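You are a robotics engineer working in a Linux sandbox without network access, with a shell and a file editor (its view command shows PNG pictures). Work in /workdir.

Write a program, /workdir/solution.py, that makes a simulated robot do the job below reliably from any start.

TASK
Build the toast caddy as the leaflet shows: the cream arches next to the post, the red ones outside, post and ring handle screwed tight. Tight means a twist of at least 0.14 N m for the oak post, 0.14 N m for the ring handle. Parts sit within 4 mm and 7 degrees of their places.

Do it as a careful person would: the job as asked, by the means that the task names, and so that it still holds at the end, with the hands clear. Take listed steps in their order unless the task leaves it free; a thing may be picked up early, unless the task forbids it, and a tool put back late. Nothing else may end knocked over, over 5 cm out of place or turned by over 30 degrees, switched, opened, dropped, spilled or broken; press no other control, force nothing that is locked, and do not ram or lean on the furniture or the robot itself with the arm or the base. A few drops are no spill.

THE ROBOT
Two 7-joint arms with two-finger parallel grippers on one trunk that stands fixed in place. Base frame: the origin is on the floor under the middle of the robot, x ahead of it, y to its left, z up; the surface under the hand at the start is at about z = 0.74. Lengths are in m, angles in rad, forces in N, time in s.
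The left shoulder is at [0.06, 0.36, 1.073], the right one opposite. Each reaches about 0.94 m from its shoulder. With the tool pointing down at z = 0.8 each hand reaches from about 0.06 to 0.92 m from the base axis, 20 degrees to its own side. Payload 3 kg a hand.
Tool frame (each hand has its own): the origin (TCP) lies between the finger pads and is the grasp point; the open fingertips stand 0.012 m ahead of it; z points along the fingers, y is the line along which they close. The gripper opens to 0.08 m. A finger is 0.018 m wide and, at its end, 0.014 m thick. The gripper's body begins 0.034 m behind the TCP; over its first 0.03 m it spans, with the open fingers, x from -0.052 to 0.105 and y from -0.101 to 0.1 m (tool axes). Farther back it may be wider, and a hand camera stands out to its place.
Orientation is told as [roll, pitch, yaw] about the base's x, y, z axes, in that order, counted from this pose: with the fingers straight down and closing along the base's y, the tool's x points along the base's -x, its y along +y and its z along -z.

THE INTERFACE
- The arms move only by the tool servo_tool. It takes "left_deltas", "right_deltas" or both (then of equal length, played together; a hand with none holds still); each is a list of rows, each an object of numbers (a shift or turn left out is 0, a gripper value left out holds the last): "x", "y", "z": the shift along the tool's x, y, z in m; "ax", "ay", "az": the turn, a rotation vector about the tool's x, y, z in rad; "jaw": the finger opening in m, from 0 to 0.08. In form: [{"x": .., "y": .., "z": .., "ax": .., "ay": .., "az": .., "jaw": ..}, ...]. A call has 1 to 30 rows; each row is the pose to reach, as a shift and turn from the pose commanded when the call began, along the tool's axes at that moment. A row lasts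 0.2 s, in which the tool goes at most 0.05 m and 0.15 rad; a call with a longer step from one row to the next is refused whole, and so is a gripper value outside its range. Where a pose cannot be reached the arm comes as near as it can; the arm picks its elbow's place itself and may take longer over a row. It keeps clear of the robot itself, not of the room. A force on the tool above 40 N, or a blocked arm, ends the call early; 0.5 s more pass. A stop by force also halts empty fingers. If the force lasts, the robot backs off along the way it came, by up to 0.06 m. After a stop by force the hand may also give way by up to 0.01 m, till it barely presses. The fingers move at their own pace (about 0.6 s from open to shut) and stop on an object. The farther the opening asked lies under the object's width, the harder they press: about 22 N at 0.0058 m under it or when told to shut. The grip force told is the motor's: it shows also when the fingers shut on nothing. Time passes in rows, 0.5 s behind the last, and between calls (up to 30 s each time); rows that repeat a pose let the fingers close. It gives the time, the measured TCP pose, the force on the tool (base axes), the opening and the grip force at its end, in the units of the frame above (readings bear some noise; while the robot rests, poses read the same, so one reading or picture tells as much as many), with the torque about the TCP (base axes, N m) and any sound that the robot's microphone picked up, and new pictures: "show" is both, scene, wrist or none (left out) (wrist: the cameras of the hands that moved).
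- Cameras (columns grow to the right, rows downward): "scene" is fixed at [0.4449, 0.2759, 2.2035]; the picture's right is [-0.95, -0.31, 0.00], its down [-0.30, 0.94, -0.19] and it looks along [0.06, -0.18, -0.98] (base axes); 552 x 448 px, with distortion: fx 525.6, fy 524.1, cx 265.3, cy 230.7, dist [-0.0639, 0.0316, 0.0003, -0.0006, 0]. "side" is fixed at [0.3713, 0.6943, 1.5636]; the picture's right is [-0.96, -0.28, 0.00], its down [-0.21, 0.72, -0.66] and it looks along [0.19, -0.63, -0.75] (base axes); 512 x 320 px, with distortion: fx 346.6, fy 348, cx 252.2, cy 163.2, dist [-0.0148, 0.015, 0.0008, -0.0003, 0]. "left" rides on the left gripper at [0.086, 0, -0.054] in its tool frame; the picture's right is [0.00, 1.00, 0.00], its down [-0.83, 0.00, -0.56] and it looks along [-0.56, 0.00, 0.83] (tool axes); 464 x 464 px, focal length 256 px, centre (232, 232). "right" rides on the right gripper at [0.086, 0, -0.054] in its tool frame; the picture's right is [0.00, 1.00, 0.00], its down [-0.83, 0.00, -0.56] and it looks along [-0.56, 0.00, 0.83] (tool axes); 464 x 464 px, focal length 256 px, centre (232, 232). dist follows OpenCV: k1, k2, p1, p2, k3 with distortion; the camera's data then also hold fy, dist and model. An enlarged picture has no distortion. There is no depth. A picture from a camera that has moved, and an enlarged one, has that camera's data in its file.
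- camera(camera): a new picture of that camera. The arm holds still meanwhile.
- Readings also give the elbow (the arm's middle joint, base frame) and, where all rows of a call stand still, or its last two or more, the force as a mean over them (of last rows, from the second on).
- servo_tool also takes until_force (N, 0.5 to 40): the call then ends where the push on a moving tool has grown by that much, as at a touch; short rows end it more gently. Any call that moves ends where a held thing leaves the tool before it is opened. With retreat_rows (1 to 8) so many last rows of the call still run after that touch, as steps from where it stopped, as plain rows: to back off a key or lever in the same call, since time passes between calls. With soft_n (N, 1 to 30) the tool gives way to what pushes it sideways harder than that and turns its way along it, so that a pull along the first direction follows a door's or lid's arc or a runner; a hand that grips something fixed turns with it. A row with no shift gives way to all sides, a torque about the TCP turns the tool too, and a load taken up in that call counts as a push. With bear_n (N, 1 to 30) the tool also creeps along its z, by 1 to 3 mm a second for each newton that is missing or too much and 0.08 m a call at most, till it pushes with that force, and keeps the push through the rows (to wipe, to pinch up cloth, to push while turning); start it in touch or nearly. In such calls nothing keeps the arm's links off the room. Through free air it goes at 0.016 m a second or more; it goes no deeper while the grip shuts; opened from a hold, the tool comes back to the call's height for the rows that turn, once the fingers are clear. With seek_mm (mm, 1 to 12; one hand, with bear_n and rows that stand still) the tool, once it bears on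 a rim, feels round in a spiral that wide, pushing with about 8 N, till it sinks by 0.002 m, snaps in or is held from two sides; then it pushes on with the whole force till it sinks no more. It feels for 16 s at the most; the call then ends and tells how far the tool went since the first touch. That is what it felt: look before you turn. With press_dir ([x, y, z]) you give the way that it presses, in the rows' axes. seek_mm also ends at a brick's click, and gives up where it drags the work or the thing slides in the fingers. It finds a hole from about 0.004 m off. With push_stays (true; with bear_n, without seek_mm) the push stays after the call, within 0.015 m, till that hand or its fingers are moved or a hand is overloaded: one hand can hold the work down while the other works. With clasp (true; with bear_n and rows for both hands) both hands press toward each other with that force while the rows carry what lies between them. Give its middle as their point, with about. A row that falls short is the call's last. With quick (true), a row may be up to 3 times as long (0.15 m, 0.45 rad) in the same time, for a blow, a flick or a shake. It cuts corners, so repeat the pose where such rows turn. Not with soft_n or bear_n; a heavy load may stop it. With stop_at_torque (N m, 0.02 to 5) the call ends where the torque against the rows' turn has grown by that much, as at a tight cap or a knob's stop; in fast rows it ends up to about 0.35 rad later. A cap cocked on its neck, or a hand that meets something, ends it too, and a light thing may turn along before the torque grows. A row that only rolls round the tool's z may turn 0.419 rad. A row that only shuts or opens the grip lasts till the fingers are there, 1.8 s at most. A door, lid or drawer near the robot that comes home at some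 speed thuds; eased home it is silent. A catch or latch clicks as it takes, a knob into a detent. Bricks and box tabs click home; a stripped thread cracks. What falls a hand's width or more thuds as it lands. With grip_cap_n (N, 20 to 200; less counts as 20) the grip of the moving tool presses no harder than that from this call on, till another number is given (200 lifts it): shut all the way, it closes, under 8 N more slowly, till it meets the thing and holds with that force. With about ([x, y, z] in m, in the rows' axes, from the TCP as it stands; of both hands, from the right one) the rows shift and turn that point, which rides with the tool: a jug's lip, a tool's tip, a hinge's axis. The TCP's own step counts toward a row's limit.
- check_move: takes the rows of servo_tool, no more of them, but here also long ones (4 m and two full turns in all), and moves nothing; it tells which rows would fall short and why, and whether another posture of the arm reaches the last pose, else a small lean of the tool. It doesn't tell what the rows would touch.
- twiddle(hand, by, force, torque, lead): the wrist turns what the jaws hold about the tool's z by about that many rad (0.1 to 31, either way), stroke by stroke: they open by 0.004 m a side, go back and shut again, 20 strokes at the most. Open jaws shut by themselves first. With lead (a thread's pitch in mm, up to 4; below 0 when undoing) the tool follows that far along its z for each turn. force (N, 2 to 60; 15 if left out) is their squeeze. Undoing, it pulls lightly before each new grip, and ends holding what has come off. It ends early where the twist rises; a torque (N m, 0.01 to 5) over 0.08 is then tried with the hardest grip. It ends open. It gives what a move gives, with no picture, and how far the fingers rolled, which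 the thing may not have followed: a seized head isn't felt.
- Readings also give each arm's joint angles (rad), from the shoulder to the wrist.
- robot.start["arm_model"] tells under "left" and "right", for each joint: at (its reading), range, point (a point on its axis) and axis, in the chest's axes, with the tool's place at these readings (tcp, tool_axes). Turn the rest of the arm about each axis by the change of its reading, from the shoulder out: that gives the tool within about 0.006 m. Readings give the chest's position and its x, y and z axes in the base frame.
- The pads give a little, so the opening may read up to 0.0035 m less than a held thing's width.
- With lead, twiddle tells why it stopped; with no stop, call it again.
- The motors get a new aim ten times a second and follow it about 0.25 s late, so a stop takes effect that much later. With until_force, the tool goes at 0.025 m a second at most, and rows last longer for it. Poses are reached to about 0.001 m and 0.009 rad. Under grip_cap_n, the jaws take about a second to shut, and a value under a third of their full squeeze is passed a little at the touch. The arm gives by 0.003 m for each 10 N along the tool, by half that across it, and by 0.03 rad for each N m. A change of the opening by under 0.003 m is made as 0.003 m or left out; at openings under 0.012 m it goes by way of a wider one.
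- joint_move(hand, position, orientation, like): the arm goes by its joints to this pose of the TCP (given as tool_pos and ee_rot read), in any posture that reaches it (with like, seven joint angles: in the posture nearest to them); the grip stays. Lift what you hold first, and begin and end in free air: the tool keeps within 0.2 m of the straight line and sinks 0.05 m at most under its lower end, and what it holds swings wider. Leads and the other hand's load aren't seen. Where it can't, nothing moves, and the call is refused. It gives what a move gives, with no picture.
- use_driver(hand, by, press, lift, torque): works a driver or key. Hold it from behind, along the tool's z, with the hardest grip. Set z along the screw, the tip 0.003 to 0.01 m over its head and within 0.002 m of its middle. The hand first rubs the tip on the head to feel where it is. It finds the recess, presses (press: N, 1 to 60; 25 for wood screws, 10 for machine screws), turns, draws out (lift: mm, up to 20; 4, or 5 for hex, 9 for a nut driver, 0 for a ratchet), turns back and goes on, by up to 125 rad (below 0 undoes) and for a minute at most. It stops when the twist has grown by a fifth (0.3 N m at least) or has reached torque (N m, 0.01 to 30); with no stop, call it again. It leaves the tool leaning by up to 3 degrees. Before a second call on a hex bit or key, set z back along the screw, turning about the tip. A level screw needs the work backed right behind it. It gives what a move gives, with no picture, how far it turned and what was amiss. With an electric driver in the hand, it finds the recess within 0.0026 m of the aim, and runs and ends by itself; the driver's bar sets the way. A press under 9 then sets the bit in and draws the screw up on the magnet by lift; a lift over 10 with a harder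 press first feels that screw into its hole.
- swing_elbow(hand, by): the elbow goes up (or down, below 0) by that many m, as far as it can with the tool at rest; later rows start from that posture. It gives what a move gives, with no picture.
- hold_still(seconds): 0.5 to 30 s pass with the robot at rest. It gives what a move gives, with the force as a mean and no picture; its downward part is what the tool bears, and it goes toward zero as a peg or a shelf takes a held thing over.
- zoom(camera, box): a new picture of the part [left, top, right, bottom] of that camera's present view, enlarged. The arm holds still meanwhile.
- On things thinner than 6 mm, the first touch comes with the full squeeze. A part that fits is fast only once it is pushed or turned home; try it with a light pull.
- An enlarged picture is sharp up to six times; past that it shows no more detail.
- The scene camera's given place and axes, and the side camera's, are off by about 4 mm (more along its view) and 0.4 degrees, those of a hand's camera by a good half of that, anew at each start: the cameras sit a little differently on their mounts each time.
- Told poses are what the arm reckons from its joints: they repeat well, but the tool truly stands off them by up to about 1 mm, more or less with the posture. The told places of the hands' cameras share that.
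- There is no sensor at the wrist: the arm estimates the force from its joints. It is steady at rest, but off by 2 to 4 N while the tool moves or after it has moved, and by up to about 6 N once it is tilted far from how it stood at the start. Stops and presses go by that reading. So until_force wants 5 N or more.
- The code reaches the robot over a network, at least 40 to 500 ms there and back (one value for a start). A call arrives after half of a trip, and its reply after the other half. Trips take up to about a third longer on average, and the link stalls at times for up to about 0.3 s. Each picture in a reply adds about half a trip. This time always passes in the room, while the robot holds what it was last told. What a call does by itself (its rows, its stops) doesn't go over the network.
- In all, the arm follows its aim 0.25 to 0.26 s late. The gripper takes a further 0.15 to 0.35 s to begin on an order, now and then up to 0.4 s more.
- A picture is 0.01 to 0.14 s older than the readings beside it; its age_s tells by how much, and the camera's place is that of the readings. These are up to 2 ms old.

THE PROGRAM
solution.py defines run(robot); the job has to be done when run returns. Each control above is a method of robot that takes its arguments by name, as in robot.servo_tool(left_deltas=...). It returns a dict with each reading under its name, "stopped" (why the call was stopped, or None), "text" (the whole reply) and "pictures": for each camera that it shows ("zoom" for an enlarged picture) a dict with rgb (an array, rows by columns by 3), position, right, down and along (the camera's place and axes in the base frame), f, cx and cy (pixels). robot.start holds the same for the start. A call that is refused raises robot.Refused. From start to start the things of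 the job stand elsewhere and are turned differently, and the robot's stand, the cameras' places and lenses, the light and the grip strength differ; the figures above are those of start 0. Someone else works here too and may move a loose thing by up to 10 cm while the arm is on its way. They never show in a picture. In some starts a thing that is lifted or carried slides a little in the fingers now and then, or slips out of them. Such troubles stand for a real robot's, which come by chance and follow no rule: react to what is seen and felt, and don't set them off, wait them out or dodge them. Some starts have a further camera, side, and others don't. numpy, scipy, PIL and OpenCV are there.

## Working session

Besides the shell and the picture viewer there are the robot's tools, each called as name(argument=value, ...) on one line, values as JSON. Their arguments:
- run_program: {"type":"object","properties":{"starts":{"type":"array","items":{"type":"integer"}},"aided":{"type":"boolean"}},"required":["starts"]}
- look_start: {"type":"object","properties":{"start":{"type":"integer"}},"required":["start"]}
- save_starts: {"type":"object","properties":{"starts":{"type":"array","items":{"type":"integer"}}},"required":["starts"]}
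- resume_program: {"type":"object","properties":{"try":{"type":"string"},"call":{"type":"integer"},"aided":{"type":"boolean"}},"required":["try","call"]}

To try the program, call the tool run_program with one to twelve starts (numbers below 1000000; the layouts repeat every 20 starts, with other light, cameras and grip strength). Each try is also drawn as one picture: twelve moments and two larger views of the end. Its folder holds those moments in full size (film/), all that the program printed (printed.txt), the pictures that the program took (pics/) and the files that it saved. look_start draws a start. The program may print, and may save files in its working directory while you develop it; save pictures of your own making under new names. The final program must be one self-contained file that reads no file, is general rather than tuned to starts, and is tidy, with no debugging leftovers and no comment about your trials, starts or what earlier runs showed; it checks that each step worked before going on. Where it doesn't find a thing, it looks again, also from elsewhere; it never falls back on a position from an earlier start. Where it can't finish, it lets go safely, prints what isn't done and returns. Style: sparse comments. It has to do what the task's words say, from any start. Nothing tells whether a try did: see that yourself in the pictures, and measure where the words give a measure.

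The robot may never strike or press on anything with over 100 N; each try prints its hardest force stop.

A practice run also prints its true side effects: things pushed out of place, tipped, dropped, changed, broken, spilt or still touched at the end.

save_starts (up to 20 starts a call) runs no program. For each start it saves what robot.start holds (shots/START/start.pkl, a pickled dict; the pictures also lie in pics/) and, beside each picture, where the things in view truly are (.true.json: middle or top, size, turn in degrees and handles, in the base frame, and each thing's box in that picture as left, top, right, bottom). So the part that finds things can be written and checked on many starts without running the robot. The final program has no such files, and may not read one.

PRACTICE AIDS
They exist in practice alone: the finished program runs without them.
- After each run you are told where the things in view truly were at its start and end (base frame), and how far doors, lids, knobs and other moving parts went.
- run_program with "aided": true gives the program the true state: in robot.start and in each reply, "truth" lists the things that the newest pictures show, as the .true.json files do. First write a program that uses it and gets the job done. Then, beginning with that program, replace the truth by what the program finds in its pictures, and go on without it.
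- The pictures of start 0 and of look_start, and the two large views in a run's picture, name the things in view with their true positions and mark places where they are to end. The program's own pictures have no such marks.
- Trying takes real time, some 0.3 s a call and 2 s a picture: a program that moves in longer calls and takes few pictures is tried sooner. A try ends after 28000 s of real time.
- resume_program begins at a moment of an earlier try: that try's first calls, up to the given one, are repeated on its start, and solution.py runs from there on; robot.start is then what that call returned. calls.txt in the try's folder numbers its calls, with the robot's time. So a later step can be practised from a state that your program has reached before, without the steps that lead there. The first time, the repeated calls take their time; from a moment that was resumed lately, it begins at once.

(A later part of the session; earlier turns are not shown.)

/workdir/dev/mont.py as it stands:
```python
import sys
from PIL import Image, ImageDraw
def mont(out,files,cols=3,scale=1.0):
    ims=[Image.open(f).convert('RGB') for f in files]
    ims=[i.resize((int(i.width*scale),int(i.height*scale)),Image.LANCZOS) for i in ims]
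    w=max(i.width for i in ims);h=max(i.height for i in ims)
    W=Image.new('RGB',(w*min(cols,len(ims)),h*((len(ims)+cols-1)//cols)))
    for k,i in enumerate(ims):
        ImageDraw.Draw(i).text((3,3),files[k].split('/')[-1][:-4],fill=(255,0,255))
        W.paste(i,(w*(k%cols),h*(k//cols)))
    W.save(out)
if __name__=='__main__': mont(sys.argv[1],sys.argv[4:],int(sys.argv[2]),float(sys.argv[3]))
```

run_program(starts=[22,30,31,32,33,34])

```text
start 22: the program ran to its end; ended at 418 s after 241 calls; force stops 0; side effects: none; picture: runs/013_start22/film.png
truly, at the start (base frame, m): toast caddy base middle [0.644, 0.06, 0.755], turned -103.0 degrees; tall arch middle [0.525, 0.386, 0.795], turned -85.0 degrees; tall arch middle [0.532, 0.316, 0.795], turned -85.0 degrees; low arch middle [0.522, 0.421, 0.785], turned -85.0 degrees; low arch middle [0.528, 0.351, 0.785], turned -85.0 degrees; tall arch middle [0.52, -0.237, 0.795], turned -90.0 degrees; tall arch middle [0.52, -0.272, 0.795], turned -90.0 degrees; low arch middle [0.52, -0.202, 0.785], turned -90.0 degrees; low arch middle [0.52, -0.307, 0.785], turned -90.0 degrees; crumb tray middle [0.659, 0.357, 0.755], turned -85.0 degrees; butter pot middle [0.756, 0.353, 0.768], turned 19.0 degrees; crumb tray middle [0.658, -0.214, 0.755], turned -151.0 degrees; jam pot middle [0.71, -0.32, 0.768], turned -90.0 degrees; oak post middle [0.627, 0.474, 0.81], turned -85.0 degrees; ring handle middle [0.61, -0.358, 0.757], turned -111.0 degrees; teal drying board middle [0.595, -0.275, 0.753], turned -90.0 degrees
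truly, at the end (base frame, m): toast caddy base middle [0.643, 0.059, 0.755], turned -103.0 degrees; tall arch middle [0.525, 0.386, 0.795], turned -85.0 degrees; tall arch middle [0.531, 0.316, 0.796], turned -85.0 degrees; low arch middle [0.522, 0.421, 0.785], turned -85.0 degrees; low arch middle [0.528, 0.351, 0.785], turned -85.0 degrees; tall arch middle [0.52, -0.237, 0.795], turned -90.0 degrees; tall arch middle [0.52, -0.272, 0.795], turned -90.0 degrees; low arch middle [0.52, -0.202, 0.785], turned -90.0 degrees; low arch middle [0.52, -0.307, 0.785], turned -90.0 degrees; crumb tray middle [0.659, 0.357, 0.755], turned -85.0 degrees; butter pot middle [0.756, 0.353, 0.768], turned 19.0 degrees; crumb tray middle [0.661, 0.13, 0.759], turned -104.0 degrees; jam pot middle [0.71, -0.32, 0.768], turned -90.0 degrees; oak post middle [0.643, 0.059, 0.82], turned 33.0 degrees; ring handle middle [0.61, -0.358, 0.757], turned -111.0 degrees; teal drying board middle [0.599, 0.396, 0.753], turned -85.0 degrees
no crumb tray in sight that can be picked up; looking again
no crumb tray in sight that can be picked up; looking again
the fingers met something on the way to the crumb tray; looking again
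no crumb tray in sight that can be picked up; looking again
no crumb tray in sight that can be picked up; looking again
no crumb tray in sight that can be picked up; looking again
Not done: the crumb tray could not be fitted

start 30: the program ran to its end; ended at 528 s after 321 calls; force stops 0; side effects: tc tray0 is still touched; picture: runs/013_start30/film.png
truly, at the start (base frame, m): toast caddy base middle [0.671, 0.103, 0.755], turned 133.0 degrees; tall arch middle [0.57, 0.422, 0.795], turned -90.0 degrees; tall arch middle [0.57, 0.352, 0.795], turned -90.0 degrees; low arch middle [0.57, 0.457, 0.785], turned -90.0 degrees; low arch middle [0.57, 0.387, 0.785], turned -90.0 degrees; tall arch middle [0.572, -0.181, 0.795], turned -92.0 degrees; tall arch middle [0.57, -0.216, 0.795], turned -92.0 degrees; low arch middle [0.573, -0.146, 0.785], turned -92.0 degrees; low arch middle [0.569, -0.25, 0.785], turned -92.0 degrees; crumb tray middle [0.771, 0.399, 0.755], turned -169.0 degrees; butter pot middle [0.77, 0.543, 0.765], turned 126.0 degrees; crumb tray middle [0.734, -0.174, 0.755], turned 36.0 degrees; jam pot middle [0.758, -0.271, 0.768], turned -92.0 degrees; oak post middle [0.68, 0.5, 0.81], turned -90.0 degrees; ring handle middle [0.582, -0.307, 0.757], turned -99.0 degrees; teal drying board middle [0.645, 0.425, 0.753], turned -90.0 degrees
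truly, at the end (base frame, m): toast caddy base middle [0.668, 0.104, 0.755], turned 131.0 degrees; tall arch middle [0.57, 0.422, 0.795], turned -90.0 degrees; tall arch middle [0.57, 0.352, 0.795], turned -90.0 degrees; low arch middle [0.57, 0.457, 0.785], turned -90.0 degrees; low arch middle [0.57, 0.387, 0.785], turned -90.0 degrees; tall arch middle [0.572, -0.181, 0.795], turned -92.0 degrees; tall arch middle [0.57, -0.216, 0.795], turned -92.0 degrees; low arch middle [0.573, -0.146, 0.785], turned -92.0 degrees; low arch middle [0.569, -0.25, 0.785], turned -92.0 degrees; crumb tray middle [0.714, 0.051, 0.845], turned -49.0 degrees; butter pot middle [0.77, 0.543, 0.765], turned 126.0 degrees; crumb tray middle [0.734, -0.174, 0.755], turned 36.0 degrees; jam pot middle [0.758, -0.271, 0.768], turned -92.0 degrees; oak post middle [0.668, 0.104, 0.82], turned 170.0 degrees; ring handle middle [0.582, -0.307, 0.757], turned -99.0 degrees; toast caddy leaflet middle [0.985, 0.1, 0.873], turned -90.0 degrees
the fingers did not close on the crumb tray; looking again
the crumb tray does not go in; looking again
the crumb tray does not go in; looking again
the crumb tray does not go in; looking again
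the crumb tray does not go in; looking again
the crumb tray does not go in; looking again
Not done: the crumb tray could not be fitted

start 31: the program ran to its end; ended at 565 s after 369 calls; force stops 2, the hardest at 40 N; side effects: tc tray0 is still touched; picture: runs/013_start31/film.png
truly, at the start (base frame, m): toast caddy base middle [0.658, -0.054, 0.755], turned 179.0 degrees; tall arch middle [0.579, 0.287, 0.795], turned -90.0 degrees; tall arch middle [0.579, 0.217, 0.795], turned -90.0 degrees; low arch middle [0.578, 0.322, 0.785], turned -90.0 degrees; low arch middle [0.579, 0.252, 0.785], turned -90.0 degrees; tall arch middle [0.575, -0.305, 0.795], turned -100.0 degrees; tall arch middle [0.568, -0.34, 0.795], turned -100.0 degrees; low arch middle [0.581, -0.271, 0.785], turned -100.0 degrees; low arch middle [0.562, -0.374, 0.785], turned -100.0 degrees; crumb tray middle [0.732, 0.26, 0.755], turned 158.0 degrees; butter pot middle [0.564, 0.374, 0.768], turned -98.0 degrees; crumb tray middle [0.694, -0.245, 0.753], turned -120.0 degrees; jam pot middle [0.748, -0.386, 0.768], turned -114.0 degrees; oak post middle [0.688, 0.366, 0.81], turned -90.0 degrees; ring handle middle [0.646, -0.477, 0.754], turned 15.0 degrees; teal drying board middle [0.654, 0.291, 0.753], turned -90.0 degrees
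truly, at the end (base frame, m): toast caddy base middle [0.657, -0.064, 0.755], turned -179.0 degrees; tall arch middle [0.579, 0.287, 0.795], turned -90.0 degrees; tall arch middle [0.579, 0.217, 0.795], turned -90.0 degrees; low arch middle [0.578, 0.322, 0.785], turned -90.0 degrees; low arch middle [0.579, 0.252, 0.785], turned -90.0 degrees; tall arch middle [0.575, -0.305, 0.795], turned -100.0 degrees; tall arch middle [0.568, -0.34, 0.795], turned -100.0 degrees; low arch middle [0.581, -0.271, 0.785], turned -100.0 degrees; low arch middle [0.562, -0.374, 0.785], turned -100.0 degrees; crumb tray middle [0.43, -0.42, 1.071], turned -180.0 degrees; butter pot middle [0.564, 0.374, 0.768], turned -98.0 degrees; crumb tray middle [0.73, -0.063, 0.759], turned 1.0 degrees; jam pot middle [0.748, -0.386, 0.768], turned -114.0 degrees; oak post middle [0.657, -0.064, 0.82], turned 43.0 degrees; ring handle middle [0.646, -0.477, 0.754], turned 15.0 degrees; teal drying board middle [0.641, -0.356, 0.753], turned -100.0 degrees
the crumb tray does not go in; looking again
the crumb tray does not go in; looking again
the crumb tray does not go in; looking again
the crumb tray does not go in; looking again
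the crumb tray does not go in; looking again
the crumb tray does not go in; looking again
Not done: the crumb tray could not be fitted

start 32: the program ran to its end; ended at 509 s after 262 calls; force stops 1, the hardest at 40 N; side effects: none; picture: runs/013_start32/film.png
truly, at the start (base frame, m): toast caddy base middle [0.596, -0.004, 0.755], turned 160.0 degrees; tall arch middle [0.532, 0.401, 0.795], turned -90.0 degrees; tall arch middle [0.532, 0.331, 0.795], turned -90.0 degrees; low arch middle [0.532, 0.436, 0.785], turned -90.0 degrees; low arch middle [0.532, 0.366, 0.785], turned -90.0 degrees; tall arch middle [0.551, -0.226, 0.795], turned -96.0 degrees; tall arch middle [0.547, -0.261, 0.795], turned -96.0 degrees; low arch middle [0.554, -0.191, 0.785], turned -96.0 degrees; low arch middle [0.543, -0.295, 0.785], turned -96.0 degrees; crumb tray middle [0.632, 0.213, 0.747], turned -143.0 degrees; butter pot middle [0.752, 0.265, 0.76], turned -163.0 degrees; crumb tray middle [0.69, -0.207, 0.755], turned 129.0 degrees; jam pot middle [0.693, -0.307, 0.768], turned 64.0 degrees; oak post middle [0.642, 0.479, 0.81], turned -90.0 degrees; ring handle middle [0.643, -0.38, 0.757], turned -178.0 degrees; teal drying board middle [0.621, -0.271, 0.753], turned -96.0 degrees
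truly, at the end (base frame, m): toast caddy base middle [0.597, -0.004, 0.755], turned 160.0 degrees; tall arch middle [0.532, 0.401, 0.795], turned -90.0 degrees; tall arch middle [0.532, 0.331, 0.795], turned -90.0 degrees; low arch middle [0.532, 0.436, 0.785], turned -90.0 degrees; low arch middle [0.532, 0.366, 0.785], turned -90.0 degrees; tall arch middle [0.535, -0.23, 0.795], turned -94.0 degrees; tall arch middle [0.533, -0.265, 0.795], turned -94.0 degrees; low arch middle [0.538, -0.195, 0.785], turned -94.0 degrees; low arch middle [0.53, -0.3, 0.785], turned -94.0 degrees; crumb tray middle [0.666, -0.029, 0.759], turned -20.0 degrees; butter pot middle [0.752, 0.265, 0.76], turned -163.0 degrees; crumb tray middle [0.638, -0.278, 0.755], turned 127.0 degrees; jam pot middle [0.689, -0.322, 0.768], turned 74.0 degrees; oak post middle [0.597, -0.004, 0.82], turned 26.0 degrees; ring handle middle [0.636, -0.384, 0.752], turned -159.0 degrees; teal drying board middle [0.607, 0.404, 0.753], turned -90.0 degrees
the fingers did not close on the crumb tray; looking again
the fingers did not close on the crumb tray; looking again
the fingers did not close on the crumb tray; looking again
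the fingers met something on the way to the crumb tray; looking again
the fingers did not close on the crumb tray; looking again
no crumb tray in sight that can be picked up; looking again
Not done: the crumb tray could not be fitted

start 33: the program ran to its end; ended at 505 s after 267 calls; force stops 0; side effects: none; picture: runs/013_start33/film.png
truly, at the start (base frame, m): toast caddy base middle [0.566, 0.003, 0.755], turned -77.0 degrees; tall arch middle [0.42, 0.322, 0.795], turned -90.0 degrees; tall arch middle [0.42, 0.252, 0.795], turned -90.0 degrees; low arch middle [0.42, 0.357, 0.785], turned -90.0 degrees; low arch middle [0.42, 0.287, 0.785], turned -90.0 degrees; tall arch middle [0.42, -0.287, 0.795], turned -90.0 degrees; tall arch middle [0.42, -0.322, 0.795], turned -90.0 degrees; low arch middle [0.42, -0.252, 0.785], turned -90.0 degrees; low arch middle [0.42, -0.357, 0.785], turned -90.0 degrees; crumb tray middle [0.55, 0.322, 0.755], turned -74.0 degrees; butter pot middle [0.627, 0.445, 0.765], turned -55.0 degrees; crumb tray middle [0.577, -0.269, 0.755], turned -52.0 degrees; jam pot middle [0.556, -0.366, 0.768], turned -93.0 degrees; oak post middle [0.53, 0.4, 0.81], turned -90.0 degrees; ring handle middle [0.46, -0.461, 0.751], turned 27.0 degrees; teal drying board middle [0.495, -0.325, 0.753], turned -90.0 degrees
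truly, at the end (base frame, m): toast caddy base middle [0.568, 0.005, 0.755], turned -78.0 degrees; tall arch middle [0.42, 0.322, 0.795], turned -90.0 degrees; tall arch middle [0.42, 0.252, 0.795], turned -90.0 degrees; low arch middle [0.42, 0.357, 0.785], turned -90.0 degrees; low arch middle [0.42, 0.287, 0.785], turned -90.0 degrees; tall arch middle [0.42, -0.287, 0.795], turned -90.0 degrees; tall arch middle [0.42, -0.322, 0.795], turned -90.0 degrees; low arch middle [0.42, -0.252, 0.785], turned -90.0 degrees; low arch middle [0.42, -0.357, 0.785], turned -90.0 degrees; crumb tray middle [0.55, 0.322, 0.755], turned -74.0 degrees; butter pot middle [0.627, 0.445, 0.765], turned -55.0 degrees; crumb tray middle [0.583, -0.067, 0.759], turned 102.0 degrees; jam pot middle [0.556, -0.366, 0.768], turned -93.0 degrees; oak post middle [0.568, 0.005, 0.82], turned -153.0 degrees; ring handle middle [0.46, -0.461, 0.751], turned 27.0 degrees; teal drying board middle [0.495, -0.325, 0.753], turned -90.0 degrees
no crumb tray in sight that can be picked up; looking again
no crumb tray in sight that can be picked up; looking again
the crumb tray is not where it was; looking again
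no crumb tray in sight that can be picked up; looking again
no crumb tray in sight that can be picked up; looking again
no crumb tray in sight that can be picked up; looking again
no crumb tray in sight that can be picked up; looking again
no crumb tray in sight that can be picked up; looking again
no crumb tray in sight that can be picked up; looking again
no crumb tray in sight that can be picked up; looking again
Not done: the crumb tray could not be fitted

start 34: the program ran to its end; ended at 720 s after 469 calls; force stops 0; side effects: tc pot1 is still touched; picture: runs/013_start34/film.png
truly, at the start (base frame, m): toast caddy base middle [0.546, -0.095, 0.755], turned -102.0 degrees; tall arch middle [0.42, 0.233, 0.795], turned -87.0 degrees; tall arch middle [0.423, 0.163, 0.795], turned -87.0 degrees; low arch middle [0.418, 0.268, 0.785], turned -87.0 degrees; low arch middle [0.422, 0.198, 0.785], turned -87.0 degrees; tall arch middle [0.42, -0.387, 0.795], turned -90.0 degrees; tall arch middle [0.42, -0.422, 0.795], turned -90.0 degrees; low arch middle [0.42, -0.352, 0.785], turned -90.0 degrees; low arch middle [0.42, -0.457, 0.785], turned -90.0 degrees; crumb tray middle [0.62, 0.204, 0.755], turned 148.0 degrees; butter pot middle [0.594, 0.307, 0.768], turned 34.0 degrees; crumb tray middle [0.594, -0.354, 0.755], turned 161.0 degrees; jam pot middle [0.601, -0.445, 0.768], turned 83.0 degrees; oak post middle [0.526, 0.316, 0.81], turned -87.0 degrees; ring handle middle [0.483, -0.592, 0.749], turned 148.0 degrees; teal drying board middle [0.495, -0.425, 0.753], turned -90.0 degrees
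truly, at the end (base frame, m): toast caddy base middle [0.547, -0.095, 0.755], turned -103.0 degrees; tall arch middle [0.534, -0.153, 0.8], turned 77.0 degrees; tall arch middle [0.557, -0.056, 0.8], turned 77.0 degrees; low arch middle [0.524, -0.199, 0.789], turned 77.0 degrees; low arch middle [0.572, 0.008, 0.789], turned 77.0 degrees; tall arch middle [0.539, -0.132, 0.8], turned -103.0 degrees; tall arch middle [0.56, -0.037, 0.8], turned -103.0 degrees; low arch middle [0.528, -0.175, 0.789], turned -103.0 degrees; low arch middle [0.567, -0.013, 0.789], turned 77.0 degrees; crumb tray middle [0.564, -0.024, 0.759], turned 77.0 degrees; butter pot middle [0.581, 0.054, 0.772], turned -86.0 degrees; crumb tray middle [0.531, -0.165, 0.759], turned -103.0 degrees; jam pot middle [0.419, 0.421, 1.069], turned 164.0 degrees; oak post middle [0.547, -0.095, 0.82], turned -127.0 degrees; ring handle middle [0.483, -0.592, 0.749], turned 148.0 degrees; teal drying board middle [0.495, -0.425, 0.753], turned -90.0 degrees
the crumb tray does not go in; looking again
the place for the jam pot is out of reach; looking again
no way to pass the jam pot to the other hand; looking again
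no way to pass the jam pot to the other hand; looking again
no way to pass the jam pot to the other hand; looking again
no way to pass the jam pot to the other hand; looking again
no way to pass the jam pot to the other hand; looking again
Not done: the jam pot could not be fitted
```

```bash
cd /workdir/runs; for s in 22 30 31 32 33 34; do grep -h " tight" 013_start$s/log.txt | cut -c1-400; done; echo; sed -n '30,400p' 013_start34/log.txt | grep -v -E "anchor|base \[" | cut -c1-150
```

```text
25 t189 tight 18.9 4/3/24.7 3/4/24.7 7/3/24.7 -2/4/24.7 0/5/24.7 8/5/24.7 1/5/24.7 2/5/24.7 0/5/24.7 0/5/24.7 0/5/24.7 -5/7/24.7 6/5/24.7 18/6/24.7 26/6/24.7 22/6/24.7 37/6/24.5 0.25 0.024
25 t202 tight 18.9 -13/4/24.7 -7/4/24.7 -10/5/24.7 -13/6/24.7 -3/7/24.7 -3/5/24.7 -11/6/24.7 -16/6/24.7 -13/4/24.7 -5/6/24.7 -18/5/24.7 -5/5/24.7 1/7/24.7 -3/6/24.7 24/6/24.7 15/6/24.7 15/6/24.7 0.36 0.0242
24 t202 tight 18.4 -20/4/24.5 -21/5/24.5 -25/6/24.5 -29/5/24.5 -19/4/24.5 -21/8/24.5 -20/6/24.5 -19/6/24.5 -3/5/24.5 -7/6/24.5 6/7/24.5 26/5/24.5 0.12 0.0245
25 t202 tight 18.8 0/4/24.6 4/4/24.6 9/5/24.6 0/5/24.6 -1/6/24.6 -8/7/24.6 -6/6/24.6 -4/5/24.6 6/7/24.6 10/6/24.6 6/5/24.6 0/6/24.6 13/6/24.6 25/6/24.6 32/5/24.6 35/7/24.6 0.3 0.0244
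25 t196 tight 18.9 -5/4/24.0 -8/4/24.0 -5/9/24.0 -1/8/24.0 -7/6/24.0 -11/7/24.0 -8/6/24.0 -17/7/24.0 -9/8/24.0 -8/7/23.8 -8/8/23.8 -21/6/23.8 -14/6/23.8 -4/5/23.8 -1/6/23.8 18/5/23.8 55/6/24.0 0.53 0.0246
26 t186 tight 19.0 24/4/24.3 27/2/24.3 13/2/24.3 19/5/24.3 11/5/24.3 19/6/24.3 25/6/24.3 39/4/24.3 21/4/24.3 22/8/24.3 28/7/24.3 24/7/24.3 16/5/24.3 41/9/24.3 40/6/24.3 38/6/24.3 41/6/24.3 78/6/24.3 0.81 0.0245

30 t189 check 0.632 [0.05 -0.21 0.50] [-2.7 -3.7 -5.7] -173.5 #23 #24
31 t194 chose left crumb tray [620.7 205.6 752.3] 3.8 True [0.01 0.02 -1.00] [-0.85 0.53 0.00]
32 t197 see 0.855 [0.1 -0.8 2.1] 0.955 #25
33 t200 see 0.846 [0.17 0.28 0.54] 0.129 #25 #26
34 t204 grip 0.0452 0.367 None
38 t214 held 0.621 slid [-1.7 0.1 1.2] [0.8 7.2 -9.4] at [-1.2 0.2 39.1] [2.4 6.7 -15.1] #28 #29
39 t218 lowered -2.0 [0.6 0.0 1.1] [2.3 2.7 0.9] True
42 t221 check 0.807 [0.33 -0.11 0.86] [-3.8 5.9 7.8] -179.6 #30 #31
43 t226 chose right crumb tray [594.1 -351.9 754.0] 3.5 True [0.03 0.05 -1.00] [-0.95 0.33 -0.02]
44 t229 see 0.776 [1.6 0.1 -0.5] 2.7 #32
45 t234 see 0.839 [-0.3 -1.7 1.6] 0.535 #32 #33
46 t238 grip 0.045 0.814 None
50 t247 held 0.665 slid [-2.2 0.6 2.0] [1.1 27.6 -4.0] at [-0.4 1.1 40.8] [3.3 25.1 -0.5] #35 #36
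51 t251 lowered -2.0 [-0.3 -0.2 5.4] [1.4 -0.9 -0.5] True
54 t253 held 0.609 slid [1.3 -0.4 -0.2] [-8.7 -3.7 -9.7] at [0.6 -0.5 38.7] [-5.2 -2.8 -11.2] #37 #38
55 t257 lowered -2.0 [0.6 -0.8 5.1] [-7.2 -0.8 2.7] True
58 t258 held 0.627 slid [0.45 0.25 -0.21] [-4.2 0.4 -5.8] at [-0.0 -0.5 38.3] [-9.6 -0.1 -3.5] #39 #40
59 t261 lowered -1.0 [1.2 -1.6 15.4] [-0.5 -2.0 -3.3] True
62 t262 held 0.626 slid [-0.50 -0.03 -0.29] [2.3 1.8 -4.9] at [0.8 -0.7 39.2] [1.6 -1.7 -7.1] #41 #42
63 t266 lowered -1.0 [-0.6 -0.4 5.0] [-2.4 2.2 1.8] True
66 t267 held 0.642 slid [-0.07 -0.18 -0.17] [-0.5 2.3 -0.8] at [-0.4 -0.1 38.9] [-2.7 5.1 0.6] #43 #44
67 t272 lowered 3.0 [-0.0 0.8 3.3] [-7.5 -4.1 -1.5] False
70 t273 held 0.652 slid [0.55 0.07 0.11] [-2.8 -3.0 0.4] at [-0.5 0.5 38.9] [-7.5 -5.0 1.4] #45 #46
71 t277 lowered -1.0 [1.5 2.6 4.4] [3.4 0.2 -0.3] True
72 t278 PRINT the crumb tray does not go in; looking again
76 t287 held 0.578 slid [-0.40 -0.74 -0.07] [0.1 3.0 -1.1] at [-0.1 -0.9 38.4] [-0.8 6.7 -4.7] #48 #49
77 t291 lowered -2.0 [-0.4 -0.9 5.1] [-3.7 1.6 -5.8] True
80 t292 held 0.624 slid [0.55 0.39 0.39] [4.3 1.5 9.7] at [0.3 -0.2 38.1] [1.3 1.5 2.5] #50 #51
81 t296 lowered -2.0 [-0.2 -0.9 5.1] [1.3 3.5 -4.5] True
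84 t298 held 0.6 slid [-0.14 -0.28 -0.16] [-2.6 0.3 0.1] at [-1.1 -0.9 38.8] [-1.1 2.1 -6.9] #52 #53
85 t300 lowered -2.0 [0.0 -1.2 15.0] [0.9 -0.8 2.2] True
88 t301 held 0.608 slid [0.44 -0.00 -0.60] [3.8 -4.1 6.9] at [0.5 -1.9 38.6] [4.2 -4.8 9.7] #54 #55
89 t306 lowered -2.0 [0.0 0.3 1.3] [-5.9 0.1 -9.6] True
92 t309 check 0.809 [0.26 0.13 0.67] [-9.4 0.8 10.6] 0.607 #56 #57
93 t313 chose left cream arch [424.2 163.8 795.6] 4.6 True [-0.42 -0.02 -0.91] [-0.91 -0.04 0.42]
94 t318 see 0.642 [-1.9 1.7 -1.5] 1.6 #58
95 t325 see 0.804 [1.7 -1.3 1.1] 0.705 #58 #59
96 t328 grip 0.0045 0.279 None
100 t342 held 0.734 slid [2.2 1.6 -0.5] [9.2 -5.5 -3.1] at [1.7 0.7 44.0] [5.8 -5.2 0.2] #61 #62
101 t346 lowered -2.0 [0.49 0.07 0.06] [1.2 -0.2 0.0] False
104 t349 check 0.679 [0.5 -1.7 0.7] [-15.7 -4.8 0.6] -90.0 #63 #64
105 t356 chose right cream arch [420.3 -421.2 797.8] 3.9 True [-0.44 -0.01 -0.90] [-0.90 0.00 0.44]
106 t359 see 0.7 [1.4 1.5 -3.4] 1.5 #65
107 t364 see 0.855 [0.2 -0.8 1.1] 0.274 #65 #66
108 t367 grip 0.0045 0.581 None
112 t377 held 0.68 slid [1.9 -0.7 -0.3] [2.5 -14.6 3.4] at [1.1 0.0 43.4] [7.1 -14.3 1.8] #68 #69
113 t382 lowered -2.0 [-0.90 -0.35 -0.18] [-1.0 -6.3 1.9] True
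116 t385 check 0.695 [-1.0 -0.3 0.7] [-6.5 45.4 0.4] 90.0 #70 #71
117 t389 chose right cream arch [420.6 -385.5 795.4] 4.6 True [-0.57 0.00 -0.82] [-0.82 0.00 0.57]
118 t394 see 0.683 [0.51 0.91 -0.70] 1.3 #72
119 t398 see 0.843 [0.5 -1.1 0.5] 0.791 #72 #73
120 t402 grip 0.0043 0.814 None
124 t411 held 0.435 slid [3.2 1.5 -2.2] [5.8 -57.9 3.1] at [3.1 1.5 41.7] [1.8 -60.1 2.9] #75 #76
125 t415 lowered -2.0 [0.55 -0.40 0.07] [-7.4 1.0 3.2] False
128 t418 check 0.413 [1.5 -0.5 0.2] [-2.4 -21.1 4.0] -89.8 #77 #78
129 t421 chose left cream arch [421.0 233.2 794.9] 4.0 True [-0.43 -0.03 -0.90] [-0.90 -0.04 0.43]
130 t424 see 0.699 [-2.2 -1.9 -0.1] 2.1 #79
131 t428 see 0.755 [1.2 2.0 0.8] 2.0 #79 #80
132 t432 grip 0.0045 0.703 None
136 t449 held 0.704 slid [-1.8 -1.4 -0.6] [-6.3 28.4 -6.1] at [-2.1 -0.8 43.6] [-7.9 28.7 -8.3] #82 #83
137 t453 lowered -2.0 [-0.86 0.24 0.28] [4.0 4.8 -1.8] False
140 t457 check 0.732 [-0.30 -0.97 0.44] [-10.5 -8.5 0.1] 90.0 #84 #85
141 t464 chose right red arch [416.8 -456.7 785.9] 3.8 True [-0.56 -0.02 -0.83] [-0.83 0.02 0.56]
142 t466 see 0.574 [3.6 0.8 -2.2] 1.6 #86
143 t471 see 0.74 [0.05 -0.16 0.10] 0.773 #86 #87
144 t474 grip 0.004 1.2 None
148 t490 held 0.84 slid [3.9 0.3 -1.9] [15.7 -67.0 4.4] at [3.6 0.7 42.5] [21.5 -64.9 7.9] #89 #90
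149 t494 lowered 6.0 [0.1 0.5 5.4] [0.7 -6.8 -0.7] False
152 t497 check 0.768 [-0.6 0.5 1.1] [6.7 21.2 0.0] 90.0 #91 #92
153 t503 chose left red arch [421.1 198.8 784.1] 3.9 True [-0.43 -0.03 -0.90] [-0.90 -0.05 0.43]
154 t507 see 0.576 [-0.6 1.9 -2.4] 1.1 #93
155 t514 see 0.714 [2.3 -2.5 2.1] 0.769 #93 #94
156 t517 grip 0.0045 0.817 None
160 t531 held 0.761 slid [-1.2 -0.2 -4.0] [-9.5 65.0 -2.8] at [-1.3 -0.3 40.5] [-8.5 65.1 -0.5] #96 #97
161 t536 lowered -2.0 [0.5 -1.3 0.4] [-3.1 -7.9 0.2] True
164 t539 check 0.815 [0.9 -1.3 0.5] [-12.8 -21.2 -0.9] -90.0 #98 #99
165 t546 chose right red arch [420.5 -349.6 784.7] 3.8 True [-0.57 0.02 -0.82] [-0.82 -0.02 0.57]
166 t549 see 0.623 [0.1 1.3 -1.9] 0.996 #100
167 t554 see 0.764 [0.7 -2.3 1.5] 0.862 #100 #101
168 t557 grip 0.004 0.725 None
172 t567 held 0.831 slid [-1.3 0.8 0.9] [-5.4 31.6 3.5] at [-1.5 0.1 44.4] [-7.1 31.3 5.9] #103 #104
173 t571 lowered 8.0 [0.2 -0.8 6.9] [-2.1 -1.7 5.5] False
176 t574 check 0.785 [-0.54 0.71 0.46] [13.5 24.4 3.7] -89.8 #105 #106
177 t577 chose left red arch [418.7 267.3 783.3] 3.9 True [-0.54 -0.04 -0.84] [-0.84 -0.02 0.54]
178 t581 see 0.525 [-0.3 -1.9 -0.7] 1.2 #107
179 t586 see 0.717 [1.2 3.0 1.6] 1.5 #107 #108
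180 t589 grip 0.004 0.707 None
184 t606 held 0.871 slid [-2.1 -1.5 1.0] [-7.6 -13.6 -0.3] at [-2.0 -0.4 45.1] [-9.2 -13.5 2.2] #110 #111
185 t610 lowered -2.0 [-0.8 -0.1 1.0] [-3.5 -0.5 2.3] True
188 t614 check 0.684 [-0.8 1.1 1.2] [11.1 16.7 -3.1] 89.8 #112 #113
189 t618 chose left butter pot [593.3 307.7 766.2] 4.2 True [0.16 0.21 -0.96] [-0.76 -0.60 -0.26]
190 t623 see 0.755 [2.5 -1.7 -0.6] 6.3 #114
191 t627 see 0.574 [-0.8 1.2 1.7] 3.9 #114 #115
192 t631 grip 0.0522 0.691 None
196 t644 held 0.531 slid [2.2 -2.3 1.0] [-2.5 -47.7 -0.1] at [1.8 -1.6 34.6] [-0.8 -47.7 -6.3] #117 #118
197 t648 lowered -2.0 [0.9 -0.8 3.9] [-0.6 -3.7 0.7] True
200 t649 held 0.512 slid [-0.05 0.31 -0.17] [3.0 -5.8 -0.4] at [0.0 0.0 34.3] [2.9 -9.6 2.2] #119 #120
201 t653 lowered -2.0 [0.3 -0.9 4.2] [2.9 3.4 2.2] True
204 t654 held 0.511 slid [-0.23 0.08 0.30] [2.6 -0.2 -0.3] at [-0.3 0.8 33.9] [6.0 4.1 1.3] #121 #122
205 t658 lowered -2.0 [-0.1 -0.9 4.4] [6.1 3.1 -8.7] True
208 t659 held 0.498 slid [-0.05 0.01 -0.22] [2.7 -0.4 -0.3] at [-0.4 -0.2 33.6] [9.1 2.5 -9.5] #123 #124
209 t663 lowered -2.0 [1.1 -0.0 2.3] [0.8 -4.5 10.0] True
212 t666 check 0.635 [0.11 0.56 0.25] [-7.6 -4.0 4.0] 22.7 #125 #126
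213 t669 chose right jam pot [603.3 -444.8 764.0] -1.0 False [0.00 -0.09 -1.00] [-0.91 0.41 -0.04]
214 t675 see 0.952 [-0.5 1.8 2.3] 6.7 #127
215 t679 see 0.743 [-0.5 -1.3 1.5] 1.4 #127 #128
216 t683 grip 0.052 0.731 None
217 t696 see 0.624 [-1.2 -4.7 -6.2] 1.7 #129
218 t700 see 0.403 [1.0 2.2 4.6] 1.2 #129 #130
219 t704 grip 0.0522 0.789 None
220 t713 PRINT the place for the jam pot is out of reach; looking again
221 t713 PRINT no way to pass the jam pot to the other hand; looking again
222 t713 PRINT no way to pass the jam pot to the other hand; looking again
223 t713 PRINT no way to pass the jam pot to the other hand; looking again
224 t713 PRINT no way to pass the jam pot to the other hand; looking again
225 t713 PRINT no way to pass the jam pot to the other hand; looking again
226 t713 PRINT Not done: the jam pot could not be fitted
```

```bash
cd /workdir/runs; for s in 22 32 33; do echo == $s; sed -n '29,400p' 013_start$s/log.txt | grep -v -E "anchor|base \[|stock (cream|red|jam|butter|ring|oak)" | cut -c1-150 | head -34; done
```

```text
== 22
29 t193 check 0.589 [0.60 -0.13 0.54] [-3.8 -5.8 0.7] -145.9 #22 #23
30 t196 chose right crumb tray [657.2 -215.9 754.1] 2.4 True [0.03 -0.08 -1.00] [0.88 0.48 -0.01]
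31 t199 see 0.848 [-0.4 1.5 1.2] 5.1 #24
32 t204 see 0.885 [0.05 -0.65 0.85] 0.55 #24 #25
33 t208 grip 0.0452 0.925 None
37 t218 held 0.656 slid [-0.51 0.39 0.52] [8.7 -9.5 -4.4] at [-1.2 0.8 38.7] [10.9 -6.2 -9.6] #27 #28
38 t223 lowered -2.0 [0.7 -0.2 2.8] [3.9 4.8 -0.6] True
41 t224 held 0.664 slid [0.08 0.34 0.35] [5.9 -5.8 0.1] at [-0.0 0.2 39.4] [9.9 -0.8 -0.6] #29 #30
42 t229 lowered -2.0 [0.6 -1.3 2.5] [-1.1 -5.9 6.5] True
45 t230 held 0.643 slid [0.75 0.12 -0.18] [1.2 -20.1 -3.6] at [0.8 -0.1 38.9] [-1.6 -18.4 3.1] #31 #32
46 t235 lowered -2.0 [0.3 -0.5 2.5] [2.3 -9.3 4.0] True
49 t236 held 0.67 slid [-0.88 -0.55 -0.16] [-0.4 -11.8 -5.7] at [-1.2 -0.3 38.8] [-0.7 -14.2 -1.2] #33 #34
50 t240 lowered -2.0 [-0.4 -0.7 2.4] [0.1 -2.1 -1.3] True
53 t242 held 0.667 slid [0.59 0.50 -0.72] [0.9 -22.5 3.8] at [-0.4 0.3 38.5] [0.9 -17.8 3.5] #35 #36
54 t246 lowered -2.0 [0.6 -1.5 2.7] [4.7 3.2 -6.8] True
57 t247 held 0.679 slid [0.59 0.28 0.56] [-1.2 -8.3 12.1] at [0.3 -1.9 39.0] [4.1 -3.2 5.9] #37 #38
58 t252 lowered -1.0 [-1.3 -1.2 0.5] [-2.9 1.8 -0.6] True
61 t256 check 0.788 [-0.6 -1.1 0.0] [-0.7 1.4 -3.8] -0.219 #39 #40
62 t256 PRINT no crumb tray in sight that can be picked up; looking again
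63 t263 REPLY servo_tool left hand out of reach, approached as far as the arm can: row 4 (row 4: the arm would meet the other arm; short by 0.04 m and
69 t282 stock crumb tray (0.94 [659.2 357.0 762.4] -0.96)
72 t282 PRINT no crumb tray in sight that can be picked up; looking again
78 t307 stock crumb tray (0.9 [657.8 356.3 754.5] 1.0)
81 t307 chose left crumb tray [657.8 356.3 754.5] 1.6 True [-0.03 0.27 -0.96] [0.10 -0.96 -0.27]
82 t318 see 0.841 [0.0 -0.1 1.7] 1.5 #53
83 t323 see 0.799 [-0.21 -0.01 0.20] 0.684 #53 #54
84 t326 PRINT the fingers met something on the way to the crumb tray; looking again
90 t346 stock crumb tray (0.88 [658.4 356.8 754.4] 1.0)
93 t346 PRINT no crumb tray in sight that can be picked up; looking again
99 t369 stock crumb tray (0.89 [659.0 356.7 762.2] -0.96)
102 t369 PRINT no crumb tray in sight that can be picked up; looking again
108 t393 stock crumb tray (0.94 [658.9 356.9 763.1] -0.97)
111 t393 PRINT no crumb tray in sight that can be picked up; looking again
117 t418 stock crumb tray (0.92 [659.6 356.2 762.1] -0.98)
== 32
29 t206 check 0.65 [-0.82 -0.37 0.33] [-6.7 9.5 -4.6] -50.3 #22 #23
30 t212 chose left crumb tray [632.2 212.5 744.0] 3.7 True [0.02 -0.02 -1.00] [-0.80 -0.59 -0.00]
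31 t216 see 0.818 [1.8 -1.6 -0.3] 0.622 #24
32 t220 see 0.851 [-2.2 1.6 3.5] 1.4 #24 #25
33 t224 grip 0.0451 0.204 None
37 t241 held 0.643 slid [-1.9 0.6 1.0] [-2.9 12.2 0.3] at [-1.9 0.9 40.0] [1.5 21.1 2.0] #27 #28
38 t246 lowered -2.0 [-0.2 -0.5 3.2] [0.5 -2.9 2.0] True
41 t248 held 0.635 slid [1.0 0.8 0.1] [-3.5 -16.3 -0.7] at [0.4 0.3 39.2] [-2.7 -18.4 2.4] #29 #30
42 t253 lowered -1.0 [-1.3 0.6 1.7] [1.3 8.6 0.5] False
45 t257 check 0.802 [-0.73 -0.31 0.39] [-7.9 6.0 1.1] -179.9 #31 #32
46 t265 chose right crumb tray [692.0 -206.5 761.0] -1.0 False [-0.21 -0.17 -0.96] [0.63 -0.77 -0.00]
47 t268 see 0.915 [6.2 -0.5 -7.2] 7.8 #33
48 t272 see 0.432 [-3.2 -0.5 5.4] 5.1 #33 #34
49 t277 REPLY servo_tool stops so far: 1, the hardest at 40 N stopped in row 1 (right hand): the force on the tool passed its limit at 40 N (the readi
50 t277 grip 0.0079 10.4 stopped in row 1 (right hand): the force on the tool passed its limit at 40 N (the readings are from after the stop); the com
51 t279 REPLY servo_tool stops so far: 1, the hardest at 40 N
52 t280 REPLY servo_tool stops so far: 1, the hardest at 40 N
53 t280 PRINT the fingers did not close on the crumb tray; looking again
54 t282 REPLY servo_tool stops so far: 1, the hardest at 40 N
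55 t284 REPLY servo_tool stops so far: 1, the hardest at 40 N
56 t287 REPLY servo_tool stops so far: 1, the hardest at 40 N
57 t290 REPLY servo_tool stops so far: 1, the hardest at 40 N
58 t293 REPLY servo_tool stops so far: 1, the hardest at 40 N
59 t295 REPLY servo_tool stops so far: 1, the hardest at 40 N
60 t298 REPLY servo_tool stops so far: 1, the hardest at 40 N
61 t300 REPLY servo_tool stops so far: 1, the hardest at 40 N
67 t300 stock crumb tray (0.86 [678.1 -216.0 759.4] -0.95)
70 t300 chose right crumb tray [678.1 -216.0 759.4] -1.6 False [-0.26 -0.15 -0.95] [-0.62 0.78 0.04]
71 t312 REPLY servo_tool stops so far: 1, the hardest at 40 N
72 t312 see 0.884 [-1.1 -1.1 4.9] 2.8 #41
73 t317 REPLY servo_tool stops so far: 1, the hardest at 40 N
74 t317 see 0.671 [1.2 0.4 -1.8] 1.4 #41 #42
75 t320 REPLY servo_tool stops so far: 1, the hardest at 40 N
76 t321 REPLY servo_tool stops so far: 1, the hardest at 40 N
== 33
29 t200 check 0.667 [0.27 0.28 0.79] [-1.0 -3.1 -1.4] -9.5 #22 #23
30 t200 PRINT no crumb tray in sight that can be picked up; looking again
36 t222 stock crumb tray (0.33 [1154.3 129.8 747.2] -0.98) (0.32 [1133.6 140.8 756.0] 1.0)
39 t222 PRINT no crumb tray in sight that can be picked up; looking again
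45 t251 stock crumb tray (0.88 [550.2 322.3 754.2] 1.0) (0.25 [411.4 -721.3 747.5] 0.96)
48 t251 chose right crumb tray [411.4 -721.3 747.5] 3.7 True [0.06 -0.26 -0.96] [0.03 -0.96 0.26]
49 t262 see 0.145 [0.0 -3.0 0.3] 4.0 #36
50 t262 PRINT the crumb tray is not where it was; looking again
56 t285 stock crumb tray (0.03 [1195.0 148.2 755.8] 0.99) (0 [1182.5 137.3 746.7] 1.0)
59 t285 PRINT no crumb tray in sight that can be picked up; looking again
65 t312 stock crumb tray (0.8 [549.1 321.6 755.6] 1.0) (0.57 [581.7 -274.2 753.4] 1.0)
68 t312 chose right crumb tray [581.7 -274.2 753.4] 3.6 True [0.01 0.03 -1.00] [-0.62 0.78 0.01]
69 t323 see 0.524 [-0.7 1.9 3.8] 1.2 #49
70 t327 see 0.854 [-4.3 4.5 0.5] 1.1 #49 #50
71 t331 grip 0.0451 1.2 None
75 t344 held 0.669 slid [2.2 1.1 -0.1] [-4.4 -14.2 4.2] at [2.8 0.6 38.5] [-9.3 -13.0 9.8] #52 #53
76 t348 lowered -1.0 [-0.75 -0.26 0.83] [2.7 -4.0 0.6] True
79 t351 check 0.795 [-0.61 -0.46 0.71] [3.6 1.7 7.6] -179.6 #54 #55
80 t351 PRINT no crumb tray in sight that can be picked up; looking again
86 t374 stock crumb tray (0.31 [1168.6 168.3 745.0] -0.99)
89 t374 PRINT no crumb tray in sight that can be picked up; looking again
95 t399 stock crumb tray (0.17 [1176.0 105.7 745.4] 0.99)
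98 t399 PRINT no crumb tray in sight that can be picked up; looking again
104 t424 stock crumb tray (0.07 [1236.2 116.2 748.3] 1.0)
107 t424 PRINT no crumb tray in sight that can be picked up; looking again
113 t452 stock crumb tray (0.13 [748.7 -837.9 755.7] 1.0)
116 t452 PRINT no crumb tray in sight that can be picked up; looking again
122 t480 stock crumb tray (0.34 [1136.4 140.3 757.9] 1.0)
125 t480 PRINT no crumb tray in sight that can be picked up; looking again
131 t505 stock crumb tray (0.33 [1163.1 109.4 746.6] -0.99)
134 t505 PRINT Not done: the crumb tray could not be fitted
```

```bash
cd /workdir/runs; for s in 30 31; do echo == $s; sed -n '29,400p' 013_start$s/log.txt | grep -v -E "base \[|stock (cream|red|jam|butter|ring|oak)" | cut -c1-150 | head -38; done
```

```text
== 30
28 t206    anchor [-1.2 -0.6 0.3] 0.938 #23
29 t206 check 0.61 [0.63 0.02 0.56] [-0.1 -7.2 -0.9] -32.0 #22 #23
30 t210 chose left crumb tray [773.7 399.6 757.9] -1.0 False [-0.17 -0.02 -0.99] [0.97 0.15 -0.17]
31 t214 see 0.855 [-3.2 -0.5 6.5] 18.8 #24
32 t218 see 0.626 [0.2 -0.8 -1.2] 2.5 #24 #25
33 t222 grip 0.0019 4.6 None
34 t226 PRINT the fingers did not close on the crumb tray; looking again
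40 t249 stock crumb tray (0.88 [766.5 425.0 752.5] 1.0) (0.83 [735.8 -173.8 757.1] -0.98)
43 t249 chose left crumb tray [766.5 425.0 752.5] 2.8 True [0.24 0.04 -0.97] [-0.95 -0.22 -0.24]
44 t262 see 0.706 [1.5 -5.4 -0.6] 3.4 #32
45 t266 see 0.724 [-1.8 3.4 3.2] 0.767 #32 #33
46 t270 grip 0.0456 2.3 None
48 t289    anchor [0.26 0.08 0.39] 0.628 #35
49 t289    anchor [-1.0 -1.1 -0.3] 0.905 #36
50 t289 held 0.628 slid [2.2 -0.3 1.1] [-7.0 -3.0 1.0] at [3.0 0.7 39.5] [-8.3 -2.9 -1.0] #35 #36
51 t295 lowered -2.0 [-0.4 0.1 3.1] [1.2 4.1 0.9] True
52 t296    anchor [-0.39 -0.06 -0.19] 0.631 #37
53 t296    anchor [-0.55 -0.91 -0.30] 0.864 #38
54 t296 held 0.659 slid [0.17 0.54 -0.57] [3.2 1.1 -2.7] at [0.2 0.6 38.9] [5.9 3.4 -3.6] #37 #38
55 t301 lowered -2.0 [0.0 -0.5 2.5] [-5.6 3.4 7.9] True
56 t303    anchor [-0.24 -0.17 0.07] 0.655 #39
57 t303    anchor [-0.48 -0.92 -0.28] 0.886 #40
58 t303 held 0.645 slid [0.11 0.10 0.20] [1.6 0.3 -1.7] at [-0.5 -0.6 39.1] [1.8 1.0 7.6] #39 #40
59 t308 lowered -2.0 [0.3 0.5 2.7] [-0.15 0.92 -1.00] True
60 t309    anchor [-0.13 -0.16 0.23] 0.637 #41
61 t309    anchor [-0.56 -0.86 -0.51] 0.9 #42
62 t309 held 0.659 slid [-0.14 0.21 0.25] [-1.0 0.2 1.7] at [0.7 1.1 38.9] [-1.7 -0.7 -1.7] #41 #42
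63 t312 lowered -2.0 [0.5 -1.9 14.6] [-1.7 1.3 7.3] True
64 t313    anchor [0.55 0.70 0.00] 0.655 #43
65 t313    anchor [-0.6 -1.1 -0.3] 0.932 #44
66 t313 held 0.657 slid [0.26 -0.40 -0.10] [0.4 3.9 -1.4] at [0.5 -0.7 38.8] [0.1 3.3 3.4] #43 #44
67 t319 lowered -2.0 [2.0 -0.6 2.8] [-1.8 -0.7 0.9] True
68 t320    anchor [0.08 -0.10 0.03] 0.649 #45
69 t320    anchor [-0.54 -0.94 -0.51] 0.955 #46
70 t320 held 0.642 slid [-0.21 -0.00 0.77] [1.3 -32.5 2.4] at [1.9 -0.7 38.9] [0.7 -33.0 3.9] #45 #46
71 t325 lowered -2.0 [0.9 1.8 4.2] [-1.2 -1.0 3.2] True
72 t326 PRINT the crumb tray does not go in; looking again
74 t337    anchor [-0.11 -0.11 -0.24] 0.631 #48
== 31
28 t206 check 0.598 [-4.2 -0.1 0.5] [-1.9 43.2 1.0] -50.0 #21 #22
29 t211 chose right crumb tray [695.5 -245.1 754.9] 3.6 True [-0.10 -0.19 -0.98] [-0.52 -0.83 0.22]
30 t213 see 0.831 [-1.6 1.4 -2.0] 6.0 #23
31 t216 see 0.855 [0.48 -0.51 0.81] 0.53 #23 #24
32 t221 grip 0.045 1.3 None
34 t235    anchor [1.0 0.5 0.8] 0.82 #26
35 t235    anchor [-0.26 -0.35 -0.62] 0.904 #27
36 t235 held 0.642 slid [2.0 1.1 0.9] [8.3 -10.2 -3.9] at [0.1 1.4 39.3] [6.2 -5.1 -2.1] #26 #27
37 t240 lowered 3.0 [0.4 -0.8 3.6] [-2.8 3.8 7.0] False
38 t241    anchor [-0.03 0.07 -0.06] 0.787 #28
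39 t241    anchor [-0.20 -0.44 -0.63] 0.931 #29
40 t241 held 0.68 slid [-0.40 0.59 -0.10] [3.2 0.7 6.5] at [-0.3 -0.5 38.6] [0.3 5.0 11.8] #28 #29
41 t246 lowered -1.0 [1.1 0.5 1.5] [2.3 -4.0 -0.3] True
42 t250    anchor [-0.27 -0.23 -0.10] 0.789 #30
43 t250    anchor [0.02 -0.24 -0.51] 0.973 #31
44 t250 check 0.798 [0.36 -0.55 0.59] [-4.5 -0.5 -1.2] -0.0661 #30 #31
45 t256 chose left crumb tray [734.9 262.4 760.6] -1.0 False [-0.10 -0.27 -0.96] [-0.92 0.38 -0.01]
46 t261 see 0.901 [5.2 2.6 -7.8] 11.6 #32
47 t264 see 0.652 [-3.4 -1.9 6.7] 7.1 #32 #33
48 t268 grip 0.0455 3.9 None
49 t280 see 0.423 [2.3 -4.8 3.8] 8.1 #34
50 t283 see 0.432 [-2.1 2.2 -2.6] 7.2 #34 #35
51 t288 grip 0.0455 0.874 None
53 t308    anchor [-0.13 -0.06 0.06] 0.906 #37
54 t308    anchor [1.8 -0.2 -0.8] 0.795 #38
55 t308 held 0.62 slid [6.0 -1.6 5.1] [-17.6 -8.0 -4.8] at [6.6 -2.0 43.6] [-17.6 -9.9 -4.7] #37 #38
56 t313 lowered -1.0 [-0.7 -0.5 9.8] [1.4 -0.8 -2.7] True
57 t314    anchor [0.30 0.10 0.27] 0.899 #39
58 t314    anchor [1.9 -0.0 -0.7] 0.831 #40
59 t314 held 0.529 slid [-0.41 -0.83 0.32] [-0.2 -23.2 -6.3] at [0.1 -0.9 38.8] [1.0 -24.5 -9.4] #39 #40
60 t318 lowered -1.0 [0.6 0.1 13.0] [0.9 -1.5 -0.4] True
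61 t319    anchor [-0.01 -0.34 -0.15] 0.872 #41
62 t319    anchor [1.8 0.3 -0.6] 0.775 #42
63 t319 held 0.548 slid [0.13 0.60 -0.18] [5.3 -13.8 -3.2] at [0.9 0.1 38.5] [6.1 -15.7 -3.2] #41 #42
64 t323 lowered -1.0 [-1.3 0.3 12.4] [-1.1 -1.8 5.1] True
65 t324    anchor [-0.12 0.09 -0.39] 0.824 #43
66 t324    anchor [1.9 0.1 -0.3] 0.824 #44
67 t324 held 0.548 slid [2.8 -1.3 1.2] [15.8 -72.3 -3.4] at [2.0 -0.9 41.2] [13.7 -73.8 1.6] #43 #44
```

```bash
cd /workdir/runs/013_start22; python ../../dev/mont.py /workdir/dev/m.png 3 1.0 o037_27.jpg o037_28.jpg o036_28.jpg o061_39.jpg o061_40.jpg o032_25.jpg
```

```text
(no output)
```

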